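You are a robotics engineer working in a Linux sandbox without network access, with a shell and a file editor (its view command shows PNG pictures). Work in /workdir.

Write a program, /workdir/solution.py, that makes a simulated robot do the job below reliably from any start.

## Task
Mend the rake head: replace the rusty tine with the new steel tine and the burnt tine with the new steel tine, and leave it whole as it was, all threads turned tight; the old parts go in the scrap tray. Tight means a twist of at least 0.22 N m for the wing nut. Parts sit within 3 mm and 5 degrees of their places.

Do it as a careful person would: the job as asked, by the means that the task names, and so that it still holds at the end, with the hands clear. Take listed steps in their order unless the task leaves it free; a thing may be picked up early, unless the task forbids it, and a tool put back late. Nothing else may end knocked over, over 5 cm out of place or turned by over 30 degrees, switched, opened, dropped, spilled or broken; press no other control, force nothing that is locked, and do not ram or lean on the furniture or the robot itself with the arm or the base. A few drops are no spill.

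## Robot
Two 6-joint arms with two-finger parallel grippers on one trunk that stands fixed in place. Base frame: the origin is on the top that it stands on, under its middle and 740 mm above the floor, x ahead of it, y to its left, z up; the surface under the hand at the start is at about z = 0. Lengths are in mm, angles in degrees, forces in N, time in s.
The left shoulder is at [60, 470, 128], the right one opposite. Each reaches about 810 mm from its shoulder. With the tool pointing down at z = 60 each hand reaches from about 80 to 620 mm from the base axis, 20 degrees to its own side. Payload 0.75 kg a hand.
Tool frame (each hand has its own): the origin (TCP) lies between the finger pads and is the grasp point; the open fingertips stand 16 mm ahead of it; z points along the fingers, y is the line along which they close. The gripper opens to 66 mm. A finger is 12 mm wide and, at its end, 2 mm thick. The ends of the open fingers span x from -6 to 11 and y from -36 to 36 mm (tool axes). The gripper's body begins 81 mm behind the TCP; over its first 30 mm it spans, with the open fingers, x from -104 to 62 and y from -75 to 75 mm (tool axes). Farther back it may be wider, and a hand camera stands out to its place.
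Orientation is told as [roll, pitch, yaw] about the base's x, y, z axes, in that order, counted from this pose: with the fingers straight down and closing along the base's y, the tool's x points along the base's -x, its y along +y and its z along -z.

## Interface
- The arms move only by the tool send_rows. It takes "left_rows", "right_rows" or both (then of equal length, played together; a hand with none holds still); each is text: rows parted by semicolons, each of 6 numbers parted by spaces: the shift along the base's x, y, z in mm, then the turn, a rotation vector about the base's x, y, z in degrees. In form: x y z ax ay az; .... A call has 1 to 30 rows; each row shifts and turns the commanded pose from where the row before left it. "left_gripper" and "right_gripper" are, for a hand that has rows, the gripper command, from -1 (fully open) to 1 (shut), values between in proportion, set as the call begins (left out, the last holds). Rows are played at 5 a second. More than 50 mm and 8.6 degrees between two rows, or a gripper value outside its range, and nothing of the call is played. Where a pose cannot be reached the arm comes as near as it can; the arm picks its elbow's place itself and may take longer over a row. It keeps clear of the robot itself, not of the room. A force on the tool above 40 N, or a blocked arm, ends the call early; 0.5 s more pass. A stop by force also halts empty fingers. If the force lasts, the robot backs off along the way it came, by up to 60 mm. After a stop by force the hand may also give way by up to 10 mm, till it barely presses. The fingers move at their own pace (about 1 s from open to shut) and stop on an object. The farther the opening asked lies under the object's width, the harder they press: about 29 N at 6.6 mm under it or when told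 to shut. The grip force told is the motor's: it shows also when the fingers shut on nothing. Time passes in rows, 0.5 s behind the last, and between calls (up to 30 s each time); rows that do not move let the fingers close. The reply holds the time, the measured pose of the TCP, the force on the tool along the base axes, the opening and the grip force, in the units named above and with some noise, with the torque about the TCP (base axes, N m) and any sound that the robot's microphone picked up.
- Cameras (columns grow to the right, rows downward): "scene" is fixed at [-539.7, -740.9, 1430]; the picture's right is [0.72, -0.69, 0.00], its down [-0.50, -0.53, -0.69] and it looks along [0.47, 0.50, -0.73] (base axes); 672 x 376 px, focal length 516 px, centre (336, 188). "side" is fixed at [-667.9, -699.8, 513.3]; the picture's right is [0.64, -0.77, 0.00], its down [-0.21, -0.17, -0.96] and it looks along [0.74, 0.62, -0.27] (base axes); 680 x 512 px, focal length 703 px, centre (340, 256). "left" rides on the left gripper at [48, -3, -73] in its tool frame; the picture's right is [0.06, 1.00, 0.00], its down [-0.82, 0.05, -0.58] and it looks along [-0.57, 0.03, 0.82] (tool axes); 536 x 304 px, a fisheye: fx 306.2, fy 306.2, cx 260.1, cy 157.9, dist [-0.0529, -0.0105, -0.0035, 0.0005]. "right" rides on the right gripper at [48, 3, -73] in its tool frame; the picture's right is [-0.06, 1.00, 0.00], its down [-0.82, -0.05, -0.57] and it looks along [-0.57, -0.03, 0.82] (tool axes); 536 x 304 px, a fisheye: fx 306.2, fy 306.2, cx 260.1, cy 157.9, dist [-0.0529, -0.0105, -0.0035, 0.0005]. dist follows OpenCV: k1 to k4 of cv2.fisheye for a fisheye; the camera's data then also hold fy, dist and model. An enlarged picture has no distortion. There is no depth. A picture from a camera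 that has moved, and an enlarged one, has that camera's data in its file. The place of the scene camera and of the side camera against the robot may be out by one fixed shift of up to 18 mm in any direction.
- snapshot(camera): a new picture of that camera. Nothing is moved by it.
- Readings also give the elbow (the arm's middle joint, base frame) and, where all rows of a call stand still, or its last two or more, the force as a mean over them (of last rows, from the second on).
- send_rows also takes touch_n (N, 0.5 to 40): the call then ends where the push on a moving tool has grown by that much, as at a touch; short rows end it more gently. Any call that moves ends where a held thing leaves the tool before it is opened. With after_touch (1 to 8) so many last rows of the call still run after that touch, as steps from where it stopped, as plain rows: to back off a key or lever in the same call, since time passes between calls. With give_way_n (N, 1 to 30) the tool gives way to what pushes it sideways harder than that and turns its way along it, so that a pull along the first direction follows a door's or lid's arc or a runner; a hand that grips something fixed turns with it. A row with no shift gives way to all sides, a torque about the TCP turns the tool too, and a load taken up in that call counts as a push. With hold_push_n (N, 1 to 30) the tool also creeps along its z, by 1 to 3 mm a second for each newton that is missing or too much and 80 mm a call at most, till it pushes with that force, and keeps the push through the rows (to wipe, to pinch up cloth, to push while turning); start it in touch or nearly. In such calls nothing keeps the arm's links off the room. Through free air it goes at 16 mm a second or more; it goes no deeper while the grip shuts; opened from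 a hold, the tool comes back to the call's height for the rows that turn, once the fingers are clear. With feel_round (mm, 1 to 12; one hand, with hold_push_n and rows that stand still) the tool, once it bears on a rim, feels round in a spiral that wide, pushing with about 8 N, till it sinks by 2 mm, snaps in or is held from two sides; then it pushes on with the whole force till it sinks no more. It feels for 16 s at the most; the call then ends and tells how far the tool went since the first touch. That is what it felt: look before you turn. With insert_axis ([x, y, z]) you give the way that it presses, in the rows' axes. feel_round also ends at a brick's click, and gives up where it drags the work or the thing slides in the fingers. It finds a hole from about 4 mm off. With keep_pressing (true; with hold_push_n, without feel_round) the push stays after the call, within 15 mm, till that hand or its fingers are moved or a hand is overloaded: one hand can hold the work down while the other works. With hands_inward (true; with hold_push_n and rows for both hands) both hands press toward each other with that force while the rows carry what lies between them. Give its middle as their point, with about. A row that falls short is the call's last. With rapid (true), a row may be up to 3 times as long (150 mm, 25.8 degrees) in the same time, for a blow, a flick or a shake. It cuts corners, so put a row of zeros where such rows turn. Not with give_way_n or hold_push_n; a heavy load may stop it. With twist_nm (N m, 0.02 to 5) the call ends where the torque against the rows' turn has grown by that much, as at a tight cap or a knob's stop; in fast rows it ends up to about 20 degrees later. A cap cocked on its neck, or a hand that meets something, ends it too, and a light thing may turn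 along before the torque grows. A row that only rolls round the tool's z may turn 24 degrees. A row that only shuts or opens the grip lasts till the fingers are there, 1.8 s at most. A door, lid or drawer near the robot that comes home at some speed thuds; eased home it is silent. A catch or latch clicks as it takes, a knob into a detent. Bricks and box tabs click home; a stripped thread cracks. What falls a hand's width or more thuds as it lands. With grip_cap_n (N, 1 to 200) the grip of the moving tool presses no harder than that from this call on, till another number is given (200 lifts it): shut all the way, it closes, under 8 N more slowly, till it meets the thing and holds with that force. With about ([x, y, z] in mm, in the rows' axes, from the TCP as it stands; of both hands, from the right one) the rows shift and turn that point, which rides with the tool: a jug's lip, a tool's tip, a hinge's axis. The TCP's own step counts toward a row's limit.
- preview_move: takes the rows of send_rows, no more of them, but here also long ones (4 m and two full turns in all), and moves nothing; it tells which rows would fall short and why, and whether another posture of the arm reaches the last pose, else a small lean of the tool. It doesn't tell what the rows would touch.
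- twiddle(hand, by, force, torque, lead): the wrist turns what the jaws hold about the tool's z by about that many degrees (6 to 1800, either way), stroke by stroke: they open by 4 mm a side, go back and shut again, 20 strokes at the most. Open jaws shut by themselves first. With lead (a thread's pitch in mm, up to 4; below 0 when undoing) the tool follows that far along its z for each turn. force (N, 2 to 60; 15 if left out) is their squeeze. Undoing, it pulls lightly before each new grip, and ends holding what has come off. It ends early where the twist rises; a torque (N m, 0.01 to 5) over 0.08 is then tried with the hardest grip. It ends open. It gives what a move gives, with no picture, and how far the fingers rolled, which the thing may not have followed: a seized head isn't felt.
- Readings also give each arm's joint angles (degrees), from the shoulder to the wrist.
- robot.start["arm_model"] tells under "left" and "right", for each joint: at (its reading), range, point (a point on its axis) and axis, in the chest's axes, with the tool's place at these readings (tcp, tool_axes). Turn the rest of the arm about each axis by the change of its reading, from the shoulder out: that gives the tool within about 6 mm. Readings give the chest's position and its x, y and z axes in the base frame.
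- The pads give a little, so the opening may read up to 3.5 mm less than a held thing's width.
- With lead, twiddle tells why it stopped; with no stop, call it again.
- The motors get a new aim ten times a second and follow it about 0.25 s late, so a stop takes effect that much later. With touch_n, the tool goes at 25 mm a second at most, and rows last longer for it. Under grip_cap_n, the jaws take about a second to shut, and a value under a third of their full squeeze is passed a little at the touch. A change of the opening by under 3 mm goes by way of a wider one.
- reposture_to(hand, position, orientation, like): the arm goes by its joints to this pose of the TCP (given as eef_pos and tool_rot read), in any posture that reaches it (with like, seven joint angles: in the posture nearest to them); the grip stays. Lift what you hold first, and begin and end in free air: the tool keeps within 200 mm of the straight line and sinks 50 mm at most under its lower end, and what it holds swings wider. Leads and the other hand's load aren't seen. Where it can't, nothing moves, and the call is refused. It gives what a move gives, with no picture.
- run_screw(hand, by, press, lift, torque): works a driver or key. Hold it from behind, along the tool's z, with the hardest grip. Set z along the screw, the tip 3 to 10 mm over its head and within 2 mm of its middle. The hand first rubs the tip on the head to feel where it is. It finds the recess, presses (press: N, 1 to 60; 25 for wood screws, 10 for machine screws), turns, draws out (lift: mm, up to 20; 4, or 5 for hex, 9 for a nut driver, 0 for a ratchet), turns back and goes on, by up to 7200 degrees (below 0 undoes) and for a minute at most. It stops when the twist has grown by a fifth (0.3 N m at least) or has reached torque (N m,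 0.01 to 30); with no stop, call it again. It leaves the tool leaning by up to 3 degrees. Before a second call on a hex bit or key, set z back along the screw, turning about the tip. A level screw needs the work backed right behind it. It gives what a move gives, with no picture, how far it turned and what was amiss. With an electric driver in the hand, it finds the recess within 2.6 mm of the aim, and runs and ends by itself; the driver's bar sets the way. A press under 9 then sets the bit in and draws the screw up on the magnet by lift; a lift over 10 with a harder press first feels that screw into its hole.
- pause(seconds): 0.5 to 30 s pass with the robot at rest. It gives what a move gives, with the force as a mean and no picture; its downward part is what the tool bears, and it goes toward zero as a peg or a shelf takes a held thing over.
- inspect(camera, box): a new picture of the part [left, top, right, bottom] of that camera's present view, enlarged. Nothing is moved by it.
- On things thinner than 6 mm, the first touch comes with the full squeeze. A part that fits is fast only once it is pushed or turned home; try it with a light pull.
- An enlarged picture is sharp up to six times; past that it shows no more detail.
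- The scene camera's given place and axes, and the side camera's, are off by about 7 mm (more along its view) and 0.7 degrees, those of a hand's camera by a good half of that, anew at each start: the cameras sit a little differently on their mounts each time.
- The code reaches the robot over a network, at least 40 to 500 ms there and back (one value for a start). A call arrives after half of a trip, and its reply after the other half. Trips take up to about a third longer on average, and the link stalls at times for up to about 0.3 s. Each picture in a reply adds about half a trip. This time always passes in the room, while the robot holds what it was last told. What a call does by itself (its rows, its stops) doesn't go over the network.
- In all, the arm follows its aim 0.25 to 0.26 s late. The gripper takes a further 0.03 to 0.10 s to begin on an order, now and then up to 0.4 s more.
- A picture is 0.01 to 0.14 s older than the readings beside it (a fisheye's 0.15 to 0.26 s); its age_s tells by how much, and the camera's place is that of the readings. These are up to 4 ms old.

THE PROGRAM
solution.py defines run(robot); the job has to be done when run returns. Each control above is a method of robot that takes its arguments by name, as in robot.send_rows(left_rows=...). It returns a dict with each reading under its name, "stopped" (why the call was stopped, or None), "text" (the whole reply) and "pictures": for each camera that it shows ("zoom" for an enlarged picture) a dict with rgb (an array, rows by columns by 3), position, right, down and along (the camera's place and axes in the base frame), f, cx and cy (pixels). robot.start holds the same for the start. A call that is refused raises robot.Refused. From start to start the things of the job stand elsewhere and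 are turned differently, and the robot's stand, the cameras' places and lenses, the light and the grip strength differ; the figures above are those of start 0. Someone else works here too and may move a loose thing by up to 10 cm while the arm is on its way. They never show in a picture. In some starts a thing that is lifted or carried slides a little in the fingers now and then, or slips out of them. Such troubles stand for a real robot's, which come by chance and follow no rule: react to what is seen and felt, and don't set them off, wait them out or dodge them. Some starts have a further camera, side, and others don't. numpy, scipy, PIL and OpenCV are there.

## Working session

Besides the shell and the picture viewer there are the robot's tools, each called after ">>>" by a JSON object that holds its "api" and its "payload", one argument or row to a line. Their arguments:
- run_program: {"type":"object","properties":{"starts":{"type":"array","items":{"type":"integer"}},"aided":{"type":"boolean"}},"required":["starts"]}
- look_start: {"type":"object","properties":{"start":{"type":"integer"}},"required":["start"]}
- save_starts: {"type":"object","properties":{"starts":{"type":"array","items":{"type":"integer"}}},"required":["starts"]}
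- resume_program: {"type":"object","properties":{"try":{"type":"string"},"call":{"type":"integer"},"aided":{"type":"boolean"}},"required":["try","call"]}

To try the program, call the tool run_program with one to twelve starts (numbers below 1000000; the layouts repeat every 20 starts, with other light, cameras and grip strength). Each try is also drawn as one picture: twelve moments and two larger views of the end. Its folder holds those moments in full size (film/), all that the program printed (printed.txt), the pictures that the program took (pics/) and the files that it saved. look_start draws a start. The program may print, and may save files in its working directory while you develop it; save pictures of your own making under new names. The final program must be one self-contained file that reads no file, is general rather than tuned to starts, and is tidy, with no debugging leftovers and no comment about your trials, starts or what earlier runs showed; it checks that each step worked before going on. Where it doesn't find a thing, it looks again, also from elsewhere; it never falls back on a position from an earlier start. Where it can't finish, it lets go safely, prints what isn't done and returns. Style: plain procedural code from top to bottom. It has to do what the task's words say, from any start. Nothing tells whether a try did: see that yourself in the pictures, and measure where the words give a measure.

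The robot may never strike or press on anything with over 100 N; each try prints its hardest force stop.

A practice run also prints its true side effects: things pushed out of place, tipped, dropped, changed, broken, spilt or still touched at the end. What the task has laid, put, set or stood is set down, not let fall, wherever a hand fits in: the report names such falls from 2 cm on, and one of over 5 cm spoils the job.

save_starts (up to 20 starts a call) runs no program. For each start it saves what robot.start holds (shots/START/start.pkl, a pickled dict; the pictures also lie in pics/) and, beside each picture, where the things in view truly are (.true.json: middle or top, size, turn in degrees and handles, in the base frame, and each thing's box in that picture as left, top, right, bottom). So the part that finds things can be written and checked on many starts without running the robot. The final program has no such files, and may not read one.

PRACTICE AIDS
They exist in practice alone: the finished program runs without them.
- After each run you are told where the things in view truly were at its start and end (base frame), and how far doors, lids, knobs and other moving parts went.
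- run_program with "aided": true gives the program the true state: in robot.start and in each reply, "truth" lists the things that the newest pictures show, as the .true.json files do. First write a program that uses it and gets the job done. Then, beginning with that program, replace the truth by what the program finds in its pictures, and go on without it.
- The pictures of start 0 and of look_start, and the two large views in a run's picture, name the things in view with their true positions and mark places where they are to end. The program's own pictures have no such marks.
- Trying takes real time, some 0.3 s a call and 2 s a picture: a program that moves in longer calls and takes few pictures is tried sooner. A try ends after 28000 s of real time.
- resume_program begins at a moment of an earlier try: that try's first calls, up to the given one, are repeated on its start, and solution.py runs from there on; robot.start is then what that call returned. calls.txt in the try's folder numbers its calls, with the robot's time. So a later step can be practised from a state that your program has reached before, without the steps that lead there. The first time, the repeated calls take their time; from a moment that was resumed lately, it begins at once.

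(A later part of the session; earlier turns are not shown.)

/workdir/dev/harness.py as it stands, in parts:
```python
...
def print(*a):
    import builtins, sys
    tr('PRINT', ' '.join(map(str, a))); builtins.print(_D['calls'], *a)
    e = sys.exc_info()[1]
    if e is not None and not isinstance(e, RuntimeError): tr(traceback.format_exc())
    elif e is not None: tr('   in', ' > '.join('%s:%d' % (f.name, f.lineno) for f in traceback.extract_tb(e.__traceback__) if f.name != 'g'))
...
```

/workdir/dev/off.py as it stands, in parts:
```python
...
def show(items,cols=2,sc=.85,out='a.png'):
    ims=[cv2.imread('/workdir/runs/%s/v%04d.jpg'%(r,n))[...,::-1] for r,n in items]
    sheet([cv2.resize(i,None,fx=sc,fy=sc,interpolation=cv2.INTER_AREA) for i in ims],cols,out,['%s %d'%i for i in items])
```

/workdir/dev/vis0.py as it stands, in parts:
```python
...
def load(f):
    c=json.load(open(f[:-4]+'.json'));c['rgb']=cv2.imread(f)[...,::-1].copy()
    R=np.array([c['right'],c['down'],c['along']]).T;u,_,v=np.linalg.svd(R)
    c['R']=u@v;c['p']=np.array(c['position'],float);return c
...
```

```bash
cd /workdir; for s in 164 174; do echo == $s; grep -E "====|PRINT|STOP|   in |END|TESTDROP|streaks|examine|held |park_nut|pick_up_nut|fish_out|spot .*NUT" runs/023_start$s/trace.txt | cut -c1-190 | awk '$1>55'; done
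```

```text
== 164
  67   spot view67 NUT FOUND 0.64 of 1 <310.9 -156.5 141.3 y142.8 t0.0> shift [ 0.19  0.1  -0.71] [ 0.   -0.    2.17]
  73     spot view73 NUT FOUND 0.59 of 1 <310.7 -156.6 174.9 y141.4 t0.8> shift [ 2.21 -0.01  0.16] [ 0.23 -1.08  1.22]
  73      held [-2.21 -0.01 20.84] [-0.23 -1.08 -1.22] pitch -1.1
  74 TESTDROP ('nut', -160) <296.0 -113.7 196.0 y91.9 t0.4> X -16 Y -116
  82 ==== step 3 get_nut [nut,-160] clock 159 real 318
  86   streaks view86 0.61<266.0 266.0 0.0 y126.0 t0.0>
  86   examine [266. 266.   0.] -1.12 s0.42 g37.30 w[10] f[5,15,9] r[30] b[[  6.   -8.5   8.5  -8.5   8.5   0.   11. ]
  89    streaks view89
  89     examined None
  92   streaks view92 0.71<108.0 -112.0 0.0 y90.0 t0.0>
  92   examine [ 108. -112.    0.] -0.39 s0.42 g37.30 w[10] f[5,15,9] r[30] b[[  6.   -8.5   8.5  -8.5   8.5   0.   11. ]
  94    streaks view94 0.68<108.0 -112.0 0.0 y90.0 t0.0> 0.32<280.0 -256.0 0.0 y-0.0 t0.0>
  95    spot view95 NUT FOUND 0.57 of 30 <110.3 -111.9 15.7 y-89.1 t7.7> shift [0.05 2.3  5.34] [-7.64  0.76 -0.97]
  95     examined <110.3 -111.9 15.7 y-89.1 t7.7>
  95  pick_up_nut [right,left] [nut,-160]
  99    spot view99 NUT FOUND 0.47 of 6 <108.8 -107.8 20.5 y-90.1 t4.4> shift [ 4.22 -0.82 -4.9 ] [ 6.44 -5.02  0.87]
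 103    spot view103 NUT FOUND 0.47 of 6 <109.5 -108.0 20.3 y87.6 t2.9> shift [-0.22 -0.71  0.2 ] [  0.98   1.68 -27.85]
 110    spot view110 NUT FOUND 0.52 of 7 <106.6 -139.4 50.4 y89.1 t3.7> shift [-0.23 -0.43  0.3 ] [-1.52  6.15 -0.83]
 110     held [-4.28 -0.09  3.41] [  -0.92 -131.33    0.48] pitch -131.3
 110  park_nut right [nut,-160]
 111  PRINT trouble: the right hand was stopped on its way
 111     in attempt:2305 > get_nut:2327 > park_nut:1614 > travel:1138 > require:1025
 116  park_nut right [nut,-160]
 118    spot view118 NUT FOUND 0.65 of 1 <108.8 -160.0 50.6 y90.1 t77.4> shift [ 0.12 -0.21  0.38] [-0.42 -2.69 -1.97]
 118     held [-3.91 -0.3   3.58] [  -2.97 -133.99    2.03] pitch -134.0
 124    spot view124 NUT NONE 0.33 of 6 <105.1 -161.2 -2.1 y-137.7 t3.5> shift [ 2.79  1.63 -2.09] [ -2.12   2.75 -17.48]
 124  PRINT trouble: a wing nut does not stand where it was put
 124     in attempt:2305 > get_nut:2327 > park_nut:1623 > expect:1330 > require:1025
 133   examine [ 105.05 -157.96    0.  ] 0 s0.42 g37.30 w[10] f[5,15,9] r[30] b[[  6.   -8.5   8.5  -8.5   8.5   0.   11. ]
 135    streaks view135 0.87<100.0 -164.0 0.0 y108.0 t0.0> 0.42<282.0 -256.0 0.0 y18.0 t0.0>
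 136    spot view136 NUT FOUND 0.55 of 30 <106.2 -155.0 9.4 y-92.3 t88.9> shift [-2.46  4.47  0.35] [-4.49 -0.26 -0.21]
 136     examined <106.2 -155.0 9.4 y-92.3 t88.9>
 136  pick_up_nut [right,left] [nut,-160]
 140    spot view140 NUT FOUND 0.56 of 1 <107.5 -154.3 7.5 y-92.6 t89.2> shift [ 1.42  1.84 -0.77] [ 0.31 -0.27  0.83]
 146    spot view146 NUT FOUND 0.61 of 1 <108.1 -153.7 7.1 y-92.9 t89.1> shift [ 0.2   0.64 -0.65] [0.3  0.18 0.  ]
 152    spot view152 NUT FOUND 0.52 of 1 <108.6 -176.5 45.7 y-92.2 t88.8> shift [ 0.52 -0.3   2.38] [-1.26 -2.31  0.15]
 152     held [-7.11  0.39 17.26] [  87.51  -15.24 -140.6 ] pitch -64.0
 152  park_nut right [nut,-160]
 154    spot view154 NUT FOUND 0.59 of 1 <136.3 -252.6 44.3 y136.5 t32.7> shift [ 0.1  -0.03 -0.41] [-0.09  0.03 -0.27]
 154     held [-7.44  0.46 17.51] [  87.44  -15.53 -140.39] pitch -64.1
 160    spot view160 NUT FOUND 0.63 of 1 <135.4 -248.6 1.1 y134.1 t1.5> shift [ 0.17 -0.6   1.08] [ 1.46  0.14 -2.07]
 160  pick_up_nut [right] [nut,-160]
 165    spot view165 NUT FOUND 0.63 of 1 <136.6 -248.2 -0.1 y133.7 t1.1> shift [-0.52 -1.14 -1.16] [-0.72 -1.   -0.35]
 168    spot view168 NUT FOUND 0.66 of 1 <136.6 -248.2 -0.7 y133.3 t0.5> shift [ 0.01 -0.07 -0.54] [-0.45  0.48 -0.36]
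 174    spot view174 NUT FOUND 0.63 of 1 <136.5 -249.6 41.2 y133.6 t0.4> shift [-0.03 -0.12  0.81] [-0.19  0.16 -0.03]
 174     held [-0.05 -0.05 20.19] [-0.1  -0.18  0.03] pitch -0.2
 175 TESTDROP ('nut', -160) <278.2 -149.2 195.6 y91.5 t0.1> X -31 Y -149
 183 ==== step 4 get_nut [nut,-160] clock 417 real 781
 187   streaks view187 0.64<242.0 -192.0 0.0 y162.0 t0.0> 0.62<268.0 270.0 0.0 y108.0 t0.0> 0.44<284.0 -256.0 0.0 y90.0 t0.0>
 187   examine [ 242. -192.    0.] -1.60 s0.42 g37.30 w[10] f[5,15,9] r[30] b[[  6.   -8.5   8.5  -8.5   8.5   0.   11. ]
 189    streaks view189 0.68<242.0 -190.0 0.0 y162.0 t0.0>
 190    spot view190 NUT FOUND 0.64 of 30 <239.7 -196.1 1.3 y-1.3 t0.2> shift [-2.99 -5.78  1.25] [-0.02  0.19 -8.31]
 190     examined <239.7 -196.1 1.3 y-1.3 t0.2>
 190  pick_up_nut [right,left] [nut,-160]
 194    spot view194 NUT FOUND 0.62 of 1 <239.3 -196.0 -0.1 y-1.5 t1.3> shift [-0.47  0.11 -1.32] [-0.03 -1.53 -0.18]
 199    spot view199 NUT FOUND 0.69 of 1 <239.1 -195.4 -0.5 y-1.1 t0.5> shift [-0.23  0.59 -0.43] [0.36 1.7  0.35]
 208    spot view208 NUT FOUND 0.65 of 1 <219.5 -194.4 39.9 y-1.3 t0.3> shift [-0.01 -0.03  0.66] [-0.08 -0.55 -1.46]
 208     held [ 6.39  0.04 20.46] [ 0.11 24.81  1.48] pitch 24.8
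 208  park_nut right [nut,-160]
 210    spot view210 NUT FOUND 0.57 of 1 <103.8 -159.4 41.9 y88.5 t1.0> shift [ 0.15  0.13 -0.23] [ 0.36  0.34 -0.16]
 210     held [ 6.34  0.16 20.74] [-0.21 25.15  1.72] pitch 25.1
 217    spot view217 NUT FOUND 0.54 of 1 <108.0 -159.4 0.3 y88.2 t1.2> shift [ 0.32 -0.87  0.35] [ 0.59 -1.06  0.86]
 217  pick_up_nut [right] [nut,-160]
 221    spot view221 NUT FOUND 0.62 of 1 <107.4 -159.5 0.5 y88.0 t0.7> shift [-0.18  0.59  0.13] [ 0.08  0.87 -0.27]
 224    spot view224 NUT FOUND 0.63 of 1 <108.0 -159.6 0.1 y88.4 t0.5> shift [-0.1  -0.58 -0.37] [-0.16  0.11  0.44]
 230    spot view230 NUT FOUND 0.53 of 1 <108.4 -160.3 43.5 y88.3 t1.5> shift [ 0.36 -0.03  0.72] [ 0.43 -1.22 -1.12]
 230     held [-0.38  0.09 20.28] [-0.93 -1.3   1.13] pitch -1.3
 231 TESTDROP ('nut', -160) <273.7 -82.5 195.5 y89.7 t0.1> X -39 Y -84
 239 ==== step 5 get_nut [nut,-160] clock 538 real 980
 243   streaks view243 0.72<274.0 -256.0 0.0 y90.0 t0.0> 0.69<274.0 270.0 0.0 y108.0 t0.0> 0.41<434.0 -36.0 0.0 y90.0 t0.0>
 243   examine [ 274. -256.    0.] -0.68 s0.42 g37.30 w[10] f[5,15,9] r[30] b[[  6.   -8.5   8.5  -8.5   8.5   0.   11. ]
 245    streaks view245
 245     examined None
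 245   examine [274. 270.   0.] -0.68 s0.42 g37.30 w[10] f[5,15,9] r[30] b[[  6.   -8.5   8.5  -8.5   8.5   0.   11. ]
 248    streaks view248
 248     examined None
 248   examine [434. -36.   0.] -0.68 s0.42 g37.30 w[10] f[5,15,9] r[30] b[[  6.   -8.5   8.5  -8.5   8.5   0.   11. ]
 251    streaks view251
 251     examined None
 253   streaks view253 0.66<148.0 -80.0 0.0 y90.0 t0.0>
 253   examine [148. -80.   0.] 0.46 s0.42 g37.30 w[10] f[5,15,9] r[30] b[[  6.   -8.5   8.5  -8.5   8.5   0.   11. ]
 255    streaks view255 0.67<148.0 -78.0 0.0 y90.0 t0.0>
 256    spot view256 NUT FOUND 0.54 of 30 <150.8 -80.2 19.5 y87.4 t2.6> shift [ 2.19 -2.77  1.46] [-2.48 -0.78  2.66]
 256     examined <150.8 -80.2 19.5 y87.4 t2.6>
 256  pick_up_nut [right,left] [nut,-160]
 260    spot view260 NUT NONE 0.41 of 6 <151.4 -80.3 21.2 y73.0 t5.0> shift [ 0.07 -0.6  -1.72] [ 3.49  5.29 14.45]
 260  PRINT trouble: a wing nut is not where it was
 260     in attempt:2305 > get_nut:2325 > pick_up_nut:1629 > reach_round_nut:1510 > expect:1330 > require:1025
 269   examine [150.77 -80.19   0.  ] 0 s0.42 g37.30 w[10] f[5,15,9] r[30] b[[  6.   -8.5   8.5  -8.5   8.5   0.   11. ]
 271    streaks view271 0.72<150.0 -78.0 0.0 y90.0 t0.0>
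 272    spot view272 NUT FOUND 0.54 of 30 <151.2 -79.5 18.8 y87.2 t3.5> shift [ 1.52 -1.24  2.18] [-3.37 -0.81  2.84]
 272     examined <151.2 -79.5 18.8 y87.2 t3.5>
 272  pick_up_nut [right,left] [nut,-160]
 276    spot view276 NUT FOUND 0.54 of 1 <151.4 -79.4 20.2 y87.1 t0.4> shift [-0.13 -0.03 -1.4 ] [3.37 0.36 0.01]
 279    spot view279 NUT FOUND 0.55 of 1 <151.4 -80.1 20.2 y86.7 t1.0> shift [ 0.66 -0.09  0.  ] [ 0.44 -0.54  0.47]
 289    spot view289 NUT FOUND 0.52 of 7 <151.8 -97.8 61.8 y87.3 t0.9> shift [-0.61 -0.41 -0.45] [-1.05  0.18 -0.33]
 289     held [-2.64 -0.3   0.25] [  -0.28 -155.72    0.96] pitch -155.7
 289  park_nut right [nut,-160]
 291    spot view291 NUT FOUND 0.62 of 1 <109.2 -159.7 52.8 y90.1 t56.7> shift [-0.64  0.36  0.46] [0.97 0.69 0.59]
 291     held [-3.03  0.06  0.92] [   0.23 -155.04   -0.53] pitch -155.0
 297    spot view297 NUT NONE 0.29 of 6 <103.6 -158.1 0.4 y152.6 t2.2> shift [-0.38 -0.87  0.42] [-2.22 -0.3   2.26]
 297  PRINT trouble: a wing nut does not stand where it was put
 297     in attempt:2305 > get_nut:2327 > park_nut:1623 > expect:1330 > require:1025
 306   examine [ 102.84 -158.62    0.  ] 0 s0.42 g37.30 w[10] f[5,15,9] r[30] b[[  6.   -8.5   8.5  -8.5   8.5   0.   11. ]
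 308    streaks view308 0.99<102.0 -166.0 0.0 y90.0 t0.0> 0.47<278.0 -256.0 0.0 y-0.0 t0.0> 0.32<326.0 -256.0 0.0 y162.0 t0.0>
 309    spot view309 NUT FOUND 0.52 of 30 <102.1 -157.4 14.6 y-90.4 t59.5> shift [-2.55  0.08  0.2 ] [ 0.95  0.48 -0.89]
 309     examined <102.1 -157.4 14.6 y-90.4 t59.5>
 309  pick_up_nut [right,left] [nut,-160]
 313    spot view313 NUT FOUND 0.69 of 1 <103.3 -158.5 12.0 y-93.5 t60.2> shift [1.7  1.28 2.22] [ 0.18 -0.7   5.97]
 317    spot view317 NUT FOUND 0.68 of 1 <103.6 -158.1 11.7 y-91.3 t59.9> shift [ 0.5   0.24 -0.17] [-0.38  0.38 -3.85]
 323    spot view323 NUT FOUND 0.62 of 1 <102.5 -175.4 53.9 y-90.1 t56.8> shift [-0.42 -0.22 -1.57] [-0.91  3.27 -1.23]
 323     held [-10.95   0.31  12.87] [-135.88    2.09  117.28] pitch -98.4
 323  park_nut right [nut,-160]
 325    spot view325 NUT FOUND 0.47 of 7 <107.6 -159.0 49.6 y-88.2 t73.2> shift [ 1.93 -0.42  0.33] [-1.67 -8.35 -4.12]
 325     held [-10.4    0.75  11.25] [ 142.57   -8.74 -109.36] pitch -105.1
 331    spot view331 NUT NONE 0.30 of 6 <105.6 -171.1 -2.2 y28.2 t3.0> shift [  1.13 -11.4   -2.24] [ 2.75 -1.34 26.47]
 331  PRINT trouble: a wing nut does not stand where it was put
 331     in attempt:2305 > get_nut:2327 > park_nut:1623 > expect:1330 > require:1025
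 340   examine [ 104.18 -159.74    0.  ] 0 s0.42 g37.30 w[10] f[5,15,9] r[30] b[[  6.   -8.5   8.5  -8.5   8.5   0.   11. ]
 342    streaks view342 0.97<106.0 -180.0 0.0 y90.0 t0.0> 0.49<282.0 -256.0 0.0 y18.0 t0.0>
 343    spot view343 NUT FOUND 0.52 of 30 <104.3 -171.0 13.1 y-86.6 t59.9> shift [-1.04 -1.74  0.54] [-2.23  0.1  -2.84]
 343     examined <104.3 -171.0 13.1 y-86.6 t59.9>
 343  pick_up_nut [right,left] [nut,-160]
 347    spot view347 NUT FOUND 0.72 of 1 <105.5 -171.8 11.8 y-90.4 t59.5> shift [0.7  1.18 1.42] [0.12 0.34 7.32]
 350    spot view350 NUT FOUND 0.69 of 1 <106.0 -172.1 11.7 y-87.9 t58.3> shift [-0.07  0.51  0.3 ] [-0.17  1.22 -4.55]
 357    spot view357 NUT FOUND 0.59 of 1 <108.4 -190.6 51.1 y-88.1 t58.2> shift [ 0.6  -0.4  -0.16] [-1.47  0.32  1.77]
 357     held [-9.72  0.53 13.4 ] [-132.31   -1.02  117.05] pitch -97.0
 357  park_nut right [nut,-160]
 359    spot view359 NUT FOUND 0.46 of 7 <108.2 -156.9 50.4 y-87.5 t72.5> shift [ 2.24 -0.43  0.  ] [-1.74 -7.92 -6.  ]
 359     held [-9.64  0.85 11.96] [-140.7     7.23  110.05] pitch -104.0
 365    spot view365 NUT NONE 0.33 of 6 <105.8 -172.2 2.1 y-64.5 t3.8> shift [10.19 -5.64  2.13] [ 0.88  3.69 -7.29]
 365  PRINT trouble: a wing nut does not stand where it was put
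 365     in attempt:2305 > get_nut:2327 > park_nut:1623 > expect:1330 > require:1025
 374   examine [ 105.05 -160.59    0.  ] 0 s0.42 g37.30 w[10] f[5,15,9] r[30] b[[  6.   -8.5   8.5  -8.5   8.5   0.   11. ]
 376    streaks view376 0.95<106.0 -180.0 0.0 y90.0 t0.0> 0.50<274.0 -256.0 0.0 y-0.0 t0.0> 0.34<330.0 -256.0 0.0 y54.0 t0.0>
 377    spot view377 NUT FOUND 0.51 of 30 <104.9 -171.3 15.0 y-85.5 t58.8> shift [-2.81 -1.11 -0.14] [-2.83  1.15 -4.08]
 377     examined <104.9 -171.3 15.0 y-85.5 t58.8>
 377  pick_up_nut [right,left] [nut,-160]
 381    spot view381 NUT FOUND 0.72 of 1 <106.4 -172.6 11.9 y-88.7 t59.0> shift [1.9  1.5  2.78] [-0.72 -0.21  7.42]
 384    spot view384 NUT FOUND 0.70 of 1 <106.2 -172.8 12.0 y-86.1 t58.4> shift [-0.27 -0.17  0.11] [-0.26  0.67 -4.52]
 393    spot view393 NUT FOUND 0.60 of 1 <109.1 -189.2 51.4 y-85.1 t58.5> shift [0.38 0.01 0.26] [-0.34 -0.19 -0.81]
 393     held [-9.26  0.1  13.29] [-133.77    0.88  119.52] pitch -96.4
 393  park_nut right [nut,-160]
 395    spot view395 NUT FOUND 0.47 of 7 <107.0 -156.9 47.6 y-89.6 t71.4> shift [ 2.12 -0.08 -0.09] [-0.32 -8.48 -2.68]
 395     held [-9.24  0.18 11.68] [ 140.35   -4.42 -111.77] pitch -103.0
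 401    spot view401 NUT NONE 0.34 of 6 <106.1 -172.5 -0.4 y-66.8 t3.4> shift [11.13 -4.98 -0.43] [ 2.33  2.51 -7.45]
 401  PRINT trouble: a wing nut does not stand where it was put
 401     in attempt:2305 > get_nut:2327 > park_nut:1623 > expect:1330 > require:1025
 410   examine [ 104.72 -160.35    0.  ] 0 s0.42 g37.30 w[10] f[5,15,9] r[30] b[[  6.   -8.5   8.5  -8.5   8.5   0.   11. ]
 412    streaks view412 0.95<106.0 -180.0 0.0 y90.0 t0.0> 0.50<280.0 -256.0 0.0 y18.0 t0.0>
 413    spot view413 NUT FOUND 0.51 of 30 <105.5 -171.0 14.0 y-87.5 t58.6> shift [-1.81 -0.45  0.15] [-1.33  1.35 -2.71]
 413     examined <105.5 -171.0 14.0 y-87.5 t58.6>
 413  pick_up_nut [right,left] [nut,-160]
 417    spot view417 NUT FOUND 0.71 of 1 <106.7 -171.8 11.7 y-90.6 t59.4> shift [1.5  1.21 1.83] [-0.65 -0.74  7.15]
 420    spot view420 NUT FOUND 0.69 of 1 <106.9 -172.8 11.9 y-87.9 t58.9> shift [-0.64  0.16  0.82] [-0.36  0.5  -4.59]
 430    spot view430 NUT FOUND 0.65 of 1 <107.2 -191.4 52.7 y-88.8 t59.2> shift [ 1.04 -0.01  1.34] [-0.04 -0.77  1.37]
 430     held [-8.26  0.11 14.2 ] [-131.61   -2.04  119.9 ] pitch -95.3
 430  park_nut right [nut,-160]
 432    spot view432 NUT FOUND 0.46 of 7 <108.4 -162.1 47.5 y-88.5 t61.7> shift [ 0.61 -0.13 -0.27] [-0.27 -1.51 -0.31]
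 432     held [-8.58  0.22 14.79] [-130.04   -1.44  121.66] pitch -93.8
 438    spot view438 NUT NONE 0.29 of 6 <105.5 -170.8 0.8 y-67.5 t4.6> shift [10.38 -5.03  0.76] [ 1.89  4.16 -9.08]
 438  PRINT trouble: a wing nut does not stand where it was put
 438     in attempt:2305 > get_nut:2327 > park_nut:1623 > expect:1330 > require:1025
 438  PRINT GAVE UP get_nut
 445 ==== step 6 empty_hands clock 1112 real 1949
 445 ==== step 7 withdraw clock 1112 real 1949
 445 PRINT The rake head is mended.
 445 END real 1949
== 174
  67   spot view67 NUT FOUND 0.68 of 1 <258.1 313.1 141.7 y-131.8 t0.0> shift [-0.28 -0.05 -0.68] [-0.   -0.    0.64]
  76     spot view76 NUT FOUND 0.52 of 7 <257.5 314.5 175.2 y50.2 t1.7> shift [ 5.61 -0.06  0.17] [ -0.34 -15.5    0.92]
  76      held [-1.84 -0.06 21.81] [ 0.22 -0.5  -0.95] pitch -0.5
  77 TESTDROP ('nut', 160) <212.6 260.9 195.0 y-90.0 t0.1> X -45 Y 105
  85 ==== step 3 get_nut [nut,160] clock 222 real 417
  89   streaks view89 0.75<190.0 260.0 0.0 y90.0 t0.0> 0.40<200.0 -100.0 0.0 y-0.0 t0.0> 0.32<188.0 486.0 0.0 y-0.0 t0.0>
  89   examine [190. 260.   0.] -0.43 s0.42 g37.30 w[10] f[5,15,9] r[30] b[[  6.   -8.5   8.5  -8.5   8.5   0.   11. ]
  91    streaks view91 0.70<190.0 258.0 0.0 y90.0 t0.0>
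  92    spot view92 NUT FOUND 0.60 of 30 <191.9 258.4 17.0 y-90.5 t3.4> shift [0.44 1.86 4.01] [-3.33 -0.38  0.55]
  92     examined <191.9 258.4 17.0 y-90.5 t3.4>
  92  pick_up_nut [left,right] [nut,160]
  94   fish_out [nut,160]
  98     spot view98 NUT FOUND 0.56 of 1 <192.7 256.1 14.2 y-88.2 t10.1> shift [-2.36  0.65  2.9 ] [-6.77 -0.16 -2.29]
 100      STOP stopped in row 7 (left hand): the force on the tool passed its limit at 48 N (the readings are from after the 
 107  PRINT trouble: a part had to be moved into the open
 107     in attempt:2305 > get_nut:2325 > pick_up_nut:1628 > grasp_for:1390 > require:1025
 116   examine [ 77.31 243.31   0.  ] 0 s0.42 g37.30 w[10] f[5,15,9] r[30] b[[  6.   -8.5   8.5  -8.5   8.5   0.   11. ]
 118    streaks view118 0.67<74.0 248.0 0.0 y162.0 t0.0>
 119    spot view119 NUT FOUND 0.57 of 30 <74.1 244.4 0.6 y-171.3 t0.3> shift [0.3  3.63 0.61] [ 0.22 -0.2   1.66]
 119     examined <74.1 244.4 0.6 y-171.3 t0.3>
 119  pick_up_nut [left,right] [nut,160]
 123    spot view123 NUT FOUND 0.63 of 1 <74.1 243.5 0.9 y-171.5 t1.9> shift [0.21 0.87 0.26] [ 1.26 -1.01 -0.2 ]
 126    spot view126 NUT FOUND 0.66 of 1 <73.6 244.1 0.5 y-171.5 t0.8> shift [ 0.33 -0.68 -0.41] [-1.33  0.45  0.08]
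 131    spot view131 NUT FOUND 0.63 of 1 <75.8 244.8 46.8 y-171.0 t2.1> shift [-0.89  0.26  0.66] [1.1  0.25 0.48]
 131     held [ 0.72  0.3  20.35] [-1.25 -0.51 -0.49] pitch -0.5
 132 TESTDROP ('nut', 160) <210.9 237.4 196.9 y-90.2 t0.4> X -48 Y 87
 140 ==== step 4 get_nut [nut,160] clock 397 real 716
 144   streaks view144
 146   streaks view146 0.70<118.0 238.0 0.0 y90.0 t0.0>
 146   examine [118. 238.   0.] -0.09 s0.42 g37.30 w[10] f[5,15,9] r[30] b[[  6.   -8.5   8.5  -8.5   8.5   0.   11. ]
 148    streaks view148 0.70<120.0 236.0 0.0 y90.0 t0.0>
 149    spot view149 NUT FOUND 0.56 of 30 <123.0 237.3 16.1 y-89.6 t2.0> shift [1.32 3.   4.87] [-1.94  0.62 -0.44]
 149     examined <123.0 237.3 16.1 y-89.6 t2.0>
 149  pick_up_nut [left,right] [nut,160]
 153    spot view153 NUT FOUND 0.62 of 1 <120.7 235.5 20.4 y-89.6 t0.8> shift [-1.71 -2.15 -4.4 ] [ 1.54 -1.27  0.01]
 158    spot view158 NUT FOUND 0.61 of 1 <120.4 235.9 21.1 y-89.6 t0.9> shift [ 0.33 -0.28 -0.68] [ 0.03 -0.18 -0.  ]
 164    spot view164 NUT FOUND 0.65 of 1 <119.4 257.1 58.7 y-90.2 t0.7> shift [-1.23  0.06  0.71] [0.28 0.09 0.87]
 164     held [-2.73 -0.03  1.58] [   1.21 -155.74   -0.13] pitch -155.7
 164  park_nut left [nut,160]
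 166    spot view166 NUT FOUND 0.56 of 1 <75.1 245.8 53.1 y29.3 t56.8> shift [ 0.47  0.01 -0.61] [0.29 0.7  0.68]
 166     held [-2.55 -0.02  0.84] [   2.05 -155.03   -0.71] pitch -155.0
 172    spot view172 NUT NONE 0.30 of 6 <74.8 244.6 -0.9 y92.3 t2.1> shift [ 0.99  0.74 -0.92] [-0.55 -2.07  2.95]
 172  PRINT trouble: a wing nut does not stand where it was put
 172     in attempt:2305 > get_nut:2327 > park_nut:1623 > expect:1330 > require:1025
 181   examine [ 75.51 243.56   0.  ] 0 s0.42 g37.30 w[10] f[5,15,9] r[30] b[[  6.   -8.5   8.5  -8.5   8.5   0.   11. ]
 183    streaks view183 0.96<68.0 240.0 0.0 y36.0 t0.0>
 184    spot view184 NUT FOUND 0.62 of 30 <74.3 245.6 13.9 y-150.8 t58.8> shift [-2.05 -0.84  0.73] [5.41 1.12 4.12]
 184     examined <74.3 245.6 13.9 y-150.8 t58.8>
 184  pick_up_nut [left,right] [nut,160]
 188    spot view188 NUT FOUND 0.73 of 1 <74.0 244.2 12.8 y-149.9 t59.2> shift [0.5  1.04 1.34] [-0.23 -0.38 -1.3 ]
 191    spot view191 NUT FOUND 0.67 of 1 <74.8 244.7 12.6 y-150.1 t57.6> shift [ 0.65 -0.05 -0.68] [-0.21  1.58  0.66]
 196    spot view196 NUT FOUND 0.56 of 1 <60.4 234.7 53.5 y-149.6 t59.1> shift [-0.35  0.04  0.77] [ 0.13 -1.62 -0.38]
 196     held [-8.61  0.02 12.52] [-133.42    0.09  120.67] pitch -95.7
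 196  park_nut left [nut,160]
 198    spot view198 NUT FOUND 0.46 of 7 <75.2 244.3 47.9 y179.3 t61.1> shift [ 0.37  0.13 -0.14] [ 0.47 -2.87 -0.23]
 198     held [-8.78 -0.11 12.87] [ 130.15    0.14 -123.78] pitch -92.9
 204    spot view204 NUT NONE 0.28 of 6 <64.2 244.8 -0.2 y-178.3 t3.1> shift [10.92  0.06 -0.18] [-0.66  3.05  2.15]
 204  PRINT trouble: a wing nut does not stand where it was put
 204     in attempt:2305 > get_nut:2327 > park_nut:1623 > expect:1330 > require:1025
 214   examine [ 75.14 244.73   0.  ] 0 s0.42 g37.30 w[10] f[5,15,9] r[30] b[[  6.   -8.5   8.5  -8.5   8.5   0.   11. ]
 216    streaks view216 1.00<56.0 246.0 0.0 y-0.0 t0.0>
 217    spot view217 NUT FOUND 0.64 of 30 <63.2 245.9 14.1 y-179.8 t59.2> shift [-2.74  0.12  1.63] [ 0.76  0.79 -1.62]
 217     examined <63.2 245.9 14.1 y-179.8 t59.2>
 217  pick_up_nut [left,right] [nut,160]
 221    spot view221 NUT FOUND 0.69 of 1 <62.1 244.6 13.3 y178.9 t58.6> shift [0.05 1.3  1.36] [-0.78  0.61  3.74]
 225    spot view225 NUT FOUND 0.67 of 1 <61.9 244.5 13.1 y-178.0 t58.5> shift [0.07 0.06 0.24] [-0.93  0.14 -4.44]
 233    spot view233 NUT FOUND 0.60 of 1 <44.9 245.6 54.0 y-179.8 t58.8> shift [ 1.2   0.28 -0.39] [ 0.83 -0.3   2.05]
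 233     held [-10.06  -0.45  13.93] [ 133.46    2.58 -119.75] pitch -96.2
 233  park_nut left [nut,160]
 235    spot view235 NUT NONE 0.42 of 7 <75.6 246.2 47.2 y178.9 t61.0> shift [0.6  0.2  0.01] [ 0.68 -3.88  1.48]
 235  PRINT trouble: a wing nut does not show in the jaws
 235     in attempt:2305 > get_nut:2327 > park_nut:1615 > see_held_nut:1496 > require:1025
 240  park_nut left [nut,160]
 242    spot view242 NUT FOUND 0.43 of 7 <75.4 245.4 47.1 y179.1 t60.8> shift [ 0.69  0.21 -0.04] [ 0.67 -3.75  1.74]
 242     held [-10.16  -0.67  14.61] [ 129.84    5.29 -124.45] pitch -92.5
 248    spot view248 NUT NONE 0.30 of 6 <63.9 245.6 0.9 y-34.3 t1.1> shift [-9.97 -4.93  0.89] [ 0.88 -0.73 -3.23]
 248  PRINT trouble: a wing nut does not stand where it was put
 248     in attempt:2305 > get_nut:2327 > park_nut:1623 > expect:1330 > require:1025
 257   examine [ 74.94 244.65   0.  ] 0 s0.42 g37.30 w[10] f[5,15,9] r[30] b[[  6.   -8.5   8.5  -8.5   8.5   0.   11. ]
 259    streaks view259 0.98<56.0 250.0 0.0 y-0.0 t0.0>
 260    spot view260 NUT FOUND 0.63 of 30 <63.3 246.6 14.6 y173.4 t59.1> shift [-3.17  3.35  1.29] [5.65 0.93 3.46]
 260     examined <63.3 246.6 14.6 y173.4 t59.1>
 260  pick_up_nut [left,right] [nut,160]
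 264    spot view264 NUT FOUND 0.71 of 1 <62.4 245.4 13.2 y173.6 t60.5> shift [0.8  1.34 1.32] [-0.14 -1.43 -0.15]
 267    spot view267 NUT FOUND 0.67 of 1 <62.6 244.8 13.1 y175.2 t58.4> shift [ 0.25  0.54 -0.09] [-0.14  2.05 -2.96]
 272  PRINT trouble: a hand met something
 272     in attempt:2305 > get_nut:2325 > pick_up_nut:1629 > reach_round_nut:1513 > centre_on_nut:1519 > settle:1063 > require:1025
 279  pick_up_nut [left,right] [nut,160]
 283    spot view283 NUT FOUND 0.65 of 1 <62.5 245.6 13.0 y174.0 t57.2> shift [-0.02 -0.76  0.16] [0.03 1.24 2.3 ]
 286    spot view286 NUT FOUND 0.61 of 1 <63.8 246.0 12.5 y174.3 t57.8> shift [ 1.14 -0.51 -0.77] [-0.37 -0.56 -0.03]
 296    spot view296 NUT FOUND 0.64 of 1 <32.7 249.7 43.7 y173.3 t58.5> shift [-0.54  0.09 -0.1 ] [ 0.36 -0.69  0.77]
 296     held [-7.36 -0.13 17.29] [-111.46   -1.14  141.24] pitch -76.6
 296  park_nut left [nut,160]
 298    spot view298 NUT FOUND 0.51 of 7 <74.5 245.7 44.9 y179.7 t44.0> shift [ 0.86 -0.26 -0.83] [-0.51 -0.52 -0.93]
 298     held [-7.98  0.11 18.32] [ 110.65   -0.4  -141.53] pitch -76.0
 304    spot view304 NUT NONE 0.26 of 6 <64.6 247.8 0.4 y176.0 t1.8> shift [10.79 -3.09  0.41] [-0.18  1.8  -3.95]
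 304  PRINT trouble: a wing nut does not stand where it was put
 304     in attempt:2305 > get_nut:2327 > park_nut:1623 > expect:1330 > require:1025
 304  PRINT GAVE UP get_nut
 312 ==== step 5 empty_hands clock 890 real 1548
 319 ==== step 6 withdraw clock 899 real 1558
 322 PRINT The rake head is mended.
 322 END real 1564
```

```bash
cd /workdir; grep -E "^ *(11[01]) " runs/023_start164/trace.txt | cut -c1-200; echo; grep -E "^ *(9[4-9]|10[0-7]) " runs/023_start174/trace.txt | cut -c1-200;echo; grep -E "^ *(26[7-9]|27[0-2]) " runs/023_start174/trace.txt | cut -c1-200; echo; grep -E "^ *([23][0-9]|4[0-2]) " runs/023_start165/trace.txt | cut -c1-200; cd dev; python3 -c "
from off import *
show([('023_start165',39),('023_start165',40),('023_start174',98),('023_start174',267)],2,.7)" 
```

```text
 110   fit view110 True [-0.64 -2.57 -0.69  0.06  1.67 -1.66] stand 1.00 block 0.97
 110    spot view110 NUT FOUND 0.52 of 7 <106.6 -139.4 50.4 y89.1 t3.7> shift [-0.23 -0.43  0.3 ] [-1.52  6.15 -0.83]
 110     held [-4.28 -0.09  3.41] [  -0.92 -131.33    0.48] pitch -131.3
 110  park_nut right [nut,-160]
 110   travel right <104.9 -161.8 54.9 y90.0 t32.0>
 111  PRINT trouble: the right hand was stopped on its way
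 111     in attempt:2305 > get_nut:2327 > park_nut:1614 > travel:1138 > require:1025
 111  regain_footing

  94   grip 54 <139.9 258.4 217.7 y-0.1 t0.7> F[ 0.3  3.9 -2.4] Tz0.06 w54.0
  94   grip 54 <257.8 -339.5 290.1 y-0.7 t0.3> F[3.3 0.5 2.3] Tz0.08 w54.0
  94   fish_out [nut,160]
  96    grip 54 <140.1 257.8 217.8 y-0.3 t0.5> F[-2.4  2.4 -1.3] Tz0.05 w54.0
  96    grip 54 <257.7 -339.5 290.1 y-0.7 t0.4> F[ 0.7  0.  -1. ] Tz0.04 w54.0
  96    travel left <169.4 261.1 59.6 y-6.9 t25.0>
  97     = off [ 0.27  0.41 -2.76  0.5   0.15 -0.28] F[ 1.5 -1.   3.4] Tz-0.03 w54.0
  98    fit view98 True [-0.88  0.47 -1.17  0.07  0.35  0.24] stand 0.85 rake 1.00 block 1.00 left fingers 0.74
  98     spot view98 NUT FOUND 0.56 of 1 <192.7 256.1 14.2 y-88.2 t10.1> shift [-2.36  0.65  2.9 ] [-6.77 -0.16 -2.29]
  98    settle l<181.9 257.3 31.3 y-6.9 t25.0> [ 2.8  0.  11. ] 1.20
  99     = off [-0.38 -0.41  0.07  0.15  0.22 -0.25] F[-0.6 -1.3  2.8] Tz-0.02 w54.0
  99    move l<191.1 256.2 11.4 y-6.9 t25.0> speed=4
 100      STOP stopped in row 7 (left hand): the force on the tool passed its limit at 48 N (the readings are from after the 
 100     = off [-4.04 -2.24  7.69 -0.75 -0.39  0.07] F[ 0.1 -0.5  1. ] Tz0.01 w57.6
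 102    grip 0 <187.5 256.3 18.9 y-6.2 t25.3> F[-1.6  1.2  1.2] Tz0.07 w15.2
 102    move l<157.8 259.9 82.2 y-6.2 t25.3> speed=7
 103     = off [ 0.85  2.1  -0.75  0.63  0.18  0.4 ] F[ 0.6  1.1 -5.1] Tz0.00 w15.2
 103    lower_and_release left
 103     travel left <75.0 245.0 130.0 y-90.0 t0.0>
 104      = off [ 0.76  2.86 -0.78  0.17 -0.62  0.01] F[-1.   2.5 -4.2] Tz0.04 w15.2
 104     move l<75.0 245.0 20.0 y-90.0 t0.0> speed=5 touch_n=15
 105      = off [-0.33  1.4   0.34 -0.05 -0.23 -0.29] F[-1.1  1.6  8.3] Tz0.00 w15.2
 107     grip 66 <74.8 246.2 20.5 y-90.3 t0.1> F[0.7 2.1 0.1] Tz0.00 w66.0
 107  PRINT trouble: a part had to be moved into the open
 107     in attempt:2305 > get_nut:2325 > pick_up_nut:1628 > grasp_for:1390 > require:1025
 107  regain_footing

 267   fit view267 True [-0.21  0.04  0.1   0.02  0.11  0.07] stand 0.97 left fingers 0.89
 267    spot view267 NUT FOUND 0.67 of 1 <62.6 244.8 13.1 y175.2 t58.4> shift [ 0.25  0.54 -0.09] [-0.14  2.05 -2.96]
 267   settle l<48.6 246.3 20.3 y-4.8 t25.0> tolerance=0.70
 272  PRINT trouble: a hand met something
 272     in attempt:2305 > get_nut:2325 > pick_up_nut:1629 > reach_round_nut:1513 > centre_on_nut:1519 > settle:1063 > require:1025
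 272  regain_footing

  20    = off [-1.13  0.26 -0.62  0.04  0.41  0.01] F[-1.  -1.  -5.1] Tz0.02 w11.4
  21   spot view21 TINE FOUND 0.58 of 6 <242.3 424.3 183.2 y-90.3 t1.3> shift [-1.69  0.26  2.27] [-0.56  7.45  0.  ]
  21    held [5.48 0.26 3.53] [ 0.56 -0.55  0.04] pitch -0.5
  21 travel left <219.4 247.3 170.0 y-89.5 t0.0>
  22  = off [-2.3  -1.84 -0.37 -0.31 -0.07  0.15] F[-0.6 -2.   3.3] Tz0.08 w11.4
  22 TESTDROP first new tine <217.1 245.5 169.6 y-89.3 t0.3> X -49 Y 143
  24 regain_footing
  26  grip 28.00 <217.1 245.9 168.0 y-89.4 t0.1> F[-0.5 -1.8  0.8] Tz0.09 w28.1
  26  move l<217.1 245.9 203.0 y-89.4 t0.1> speed=7
  27   = off [ 0.08  1.8  -1.59  0.69  0.52  0.08] F[-1.2  0.6 -4.5] Tz0.03 w28.1
  27  rise_clear left
  27  realign left
  30  grip 66.00 <261.9 -340.0 289.3 y-1.7 t0.4> F[-1.7  0.8 -0.4] Tz-0.12 w66.0
  30  rise_clear right
  30  realign right
  31 ==== step 3 get_tine first new tine clock 80 real 144
  31  find_again first new tine [[4.90,-0.04,0.03],[1.20,0.20,0.20],[[1. 0. 0.]
  33   grip 66 <217.2 247.7 201.7 y-89.4 t1.0> F[-1.1  0.5 -0.1] Tz0.02 w66.0
  33   grip 66 <261.9 -340.2 289.3 y-1.7 t0.4> F[1.3 0.4 0.1] Tz0.03 w66.0
  33   travel left <160.0 260.0 290.0 y-0.0 t0.0>
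  34    = off [ 0.45  0.72  0.92 -0.    0.1  -0.06] F[ 1.4 -0.1 -4. ] Tz-0.09 w66.0
  35   fit view35 True [ 0.05  0.94  0.86  0.02  0.02 -0.17] stand 0.95 rake 1.00 strip 1.00 block 1.00 left fingers 0.80
  35   streaks view35 0.81<204.0 302.0 0.0 y12.0 t0.0> 0.37<198.0 348.0 0.0 y-0.0 t0.0>
  35   examine [204. 302.   0.] -0.23 s0.36 g11.50 w[-30,-55,-7,-80] f[3,44,5] r[<0.0 43.0 7.0 y-0.0 t87.5>,<-0.0 -43.0 7.0 y180.0 t87.5>,<0.0 35.0 7.0 y-0.0 t87.5>,<-0.0 -35.0 7.0 y180.0 t87.5>,<0.0 
  35    travel left <160.0 300.0 220.0 y-0.2 t0.0>
  36     = off [-2.02 -0.82  1.02 -0.42 -0.39 -0.22] F[ 1.4 -5.   2.9] Tz0.09 w66.0
  37    fit view37 True [-2.82  2.8   0.37 -0.1  -0.11  0.28] stand 0.93 rake 0.93 strip 0.95 block 0.85 left fingers 0.96
  37    streaks view37 0.82<202.0 302.0 0.0 y12.0 t0.0> 0.36<196.0 348.0 0.0 y-0.0 t0.0>
  38    spot view38 TINE FOUND 0.66 of 6 <193.7 350.0 8.0 y-47.2 t88.6> shift [ 1.86 -0.77  5.75] [-1.08  0.48 -2.37]
  38     examined <193.7 350.0 8.0 y-47.2 t88.6>
  38  pick_up_tine [left,right] first new tine
  40   grip 28 <155.5 303.0 220.6 y-0.0 t0.7> F[ 1.   0.4 -1.9] Tz-0.05 w28.1
  40   grip 28 <261.4 -338.8 289.4 y-1.6 t0.2> F[3.1 3.  2.5] Tz-0.09 w28.1
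  40   fish_out first new tine
  42    grip 54 <155.9 302.5 220.4 y-0.5 t0.8> F[ 0.2 -0.1 -0.2] Tz-0.03 w54.1
  42    grip 54 <261.7 -339.4 289.4 y-1.6 t0.3> F[1.4 1.1 2.1] Tz0.00 w54.1
  42  PRINT trouble: a part lies out of reach
  42     in attempt:2305 > get_tine:2331 > fetch_tine:2103 > pick_up_tine:2025 > grasp_for:1389 > fish_out:1410 > expect:1330 > require:1025
  42  regain_footing[ WARN:0@0.620] global loadsave.cpp:275 findDecoder imread_('/workdir/runs/023_start165/v0039.jpg'): can't open/read file: check file path/integrity
Traceback (most recent call last):
  File "<string>", line 3, in <module>
    show([('023_start165',39),('023_start165',40),('023_start174',98),('023_start174',267)],2,.7)
    ~~~~^^^^^^^^^^^^^^^^^^^^^^^^^^^^^^^^^^^^^^^^^^^^^^^^^^^^^^^^^^^^^^^^^^^^^^^^^^^^^^^^^^^^^^^^^
  File "/workdir/dev/off.py", line 46, in show
    ims=[cv2.imread('/workdir/runs/%s/v%04d.jpg'%(r,n))[...,::-1] for r,n in items]
         ~~~~~~~~~~~~~~~~~~~~~~~~~~~~~~~~~~~~~~~~~~~~~~^^^^^^^^^^
TypeError: 'NoneType' object is not subscriptable
```

```bash
cd /workdir/dev; python3 -c "
from off import *
show([('023_start165',37),('023_start165',38),('023_start174',98),('023_start174',267)],2,.7)
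L=pickle.load(open('/workdir/runs/023_start164/log.pkl','rb'))
for e in L[108:112]: print(e['n'],e['name'],e['r']['stopped'],e['r']['right_force'],e['r']['right_eef_pos'],e['r']['text'][:300])
L=pickle.load(open('/workdir/runs/023_start174/log.pkl','rb'))
for e in L[265:273]: print(e['n'],e['name'],e['r']['stopped'],e['r']['left_force'],e['r']['left_eef_pos'],e['r']['left_tool_rot'])
"; grep -E "TINE|examined" /workdir/runs/023_start165/trace.txt | cut -c1-170 | grep -v "examine \[" | head -30
```

```text
109 send_rows None [1.1, 5.8, -3.2] [106.0, -149.4, 48.8] clock: 258.4
left_eef_pos: [262.6, 348.4, 289.2]
left_tool_rot: [3.1, -1.3, -1.0]
left_force: [-0.2, -0.3, 0.0]
left_wrist_torque: [0.02, 0.01, 0.04]
left_gripper_width: 54.0
left_grasp_force: 0.0
left_joint angles: [33.8, -21.7, 0.0, 100.3, -3.4, 102.1, 32.1]
left_elbow: [14.0, 501.2, 428.9]
right_
  11  spot view11 TINE FOUND 0.55 of 1 <241.5 423.8 127.0 y0.3 t3.6> shift [1.4 0.7 0. ] [-2.75  2.27  0.  ]
  13    spot view13 TINE FOUND 0.47 of 1 <242.4 423.3 127.0 y0.4 t3.7> shift [ 0.27 -0.81  0.  ] [5.45 0.25 0.  ]
  15    spot view15 TINE FOUND 0.41 of 1 <242.7 422.7 127.0 y0.2 t2.4> shift [-0.57 -0.22  0.  ] [-0.33 -2.17 -0.  ]
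  21   spot view21 TINE FOUND 0.58 of 6 <242.3 424.3 183.2 y-90.3 t1.3> shift [-1.69  0.26  2.27] [-0.56  7.45  0.  ]
 [  5.5    0.     0.   ...   0.71   0.    lTINE [[4.90,-0.04,0.03],[1.20,0.20,0.20],[[1. 0. 0.]
  38    spot view38 TINE FOUND 0.66 of 6 <193.7 350.0 8.0 y-47.2 t88.6> shift [ 1.86 -0.77  5.75] [-1.08  0.48 -2.37]
  38     examined <193.7 350.0 8.0 y-47.2 t88.6>
 [  5.5    0.     0.   ...   0.71   0.    lTINE [[4.90,-0.04,0.03],[1.20,0.20,0.20],[[1. 0. 0.]
  53    spot view53 TINE FOUND 0.64 of 6 <192.5 350.6 7.7 y72.3 t89.1> shift [ 1.91 -0.6   2.25] [-1.58  0.62  1.62]
  53     examined <192.5 350.6 7.7 y72.3 t89.1>
 [  5.5    0.     0.   ...   0.71   0.    lTINE [[4.90,-0.04,0.03],[1.20,0.20,0.20],[[1. 0. 0.]
  68    spot view68 TINE FOUND 0.63 of 6 <192.1 350.8 7.2 y-72.0 t89.3> shift [ 2.02 -0.34 -3.55] [-1.79  0.38 -6.39]
  68     examined <192.1 350.8 7.2 y-72.0 t89.3>
 [  5.5    0.     0.   ...   0.71   0.    lTINE [[4.90,-0.04,0.03],[1.20,0.20,0.20],[[1. 0. 0.]
  83    spot view83 TINE FOUND 0.63 of 6 <192.4 350.9 7.3 y36.2 t89.5> shift [ 2.27 -0.43 -3.56] [-2.03  0.71  0.2 ]
  83     examined <192.4 350.9 7.3 y36.2 t89.5>
 [  5.5    0.     0.   ...   0.71   0.    lTINE [[4.90,-0.04,0.03],[1.20,0.20,0.20],[[1. 0. 0.]
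  98    spot view98 TINE FOUND 0.65 of 6 <191.9 351.1 8.3 y-70.6 t89.3> shift [ 1.9  -1.41 -3.22] [-1.79  0.57 -5.18]
  98     examined <191.9 351.1 8.3 y-70.6 t89.3>
 [  5.5    0.     0.   ...   0.71   0.    lTINE [[4.90,-0.04,0.03],[1.20,0.20,0.20],[[1. 0. 0.]
 103    spot view103 TINE FOUND 0.66 of 6 <192.2 348.6 9.2 y-48.1 t88.6> shift [ 2.04 -2.06  4.3 ] [-1.06  0.39 -2.49]
 103     examined <192.2 348.6 9.2 y-48.1 t88.6>
 [  5.5    0.     0.   ...   0.71   0.    lTINE [[4.90,-0.04,0.03],[1.20,0.20,0.20],[[1. 0. 0.]
 105     examined None
 [  5.5    0.     0.   ...   0.71   0.    lTINE [[4.90,-0.04,0.03],[1.20,0.20,0.20],[[1. 0. 0.]
 120    spot view120 TINE FOUND 0.54 of 6 <195.1 347.6 2.7 y-63.5 t89.2> shift [2.34 4.32 0.88] [-1.74  0.66 -2.87]
 120     examined <195.1 347.6 2.7 y-63.5 t89.2>
 [  5.5    0.     0.   ...   0.71   0.    lTINE [[4.90,-0.04,0.03],[1.20,0.20,0.20],[[1. 0. 0.]
 125    spot view125 TINE FOUND 0.65 of 6 <193.9 345.9 9.5 y45.2 t86.7> shift [-0.33 -2.32  4.12] [ 0.85 -0.21  2.18]
 125     examined <193.9 345.9 9.5 y45.2 t86.7>Traceback (most recent call last):
  File "<string>", line 5, in <module>
    for e in L[108:112]: print(e['n'],e['name'],e['r']['stopped'],e['r']['right_force'],e['r']['right_eef_pos'],e['r']['text'][:300])
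                                                                  ~~~~~~^^^^^^^^^^^^^^^
KeyError: 'right_force'
```

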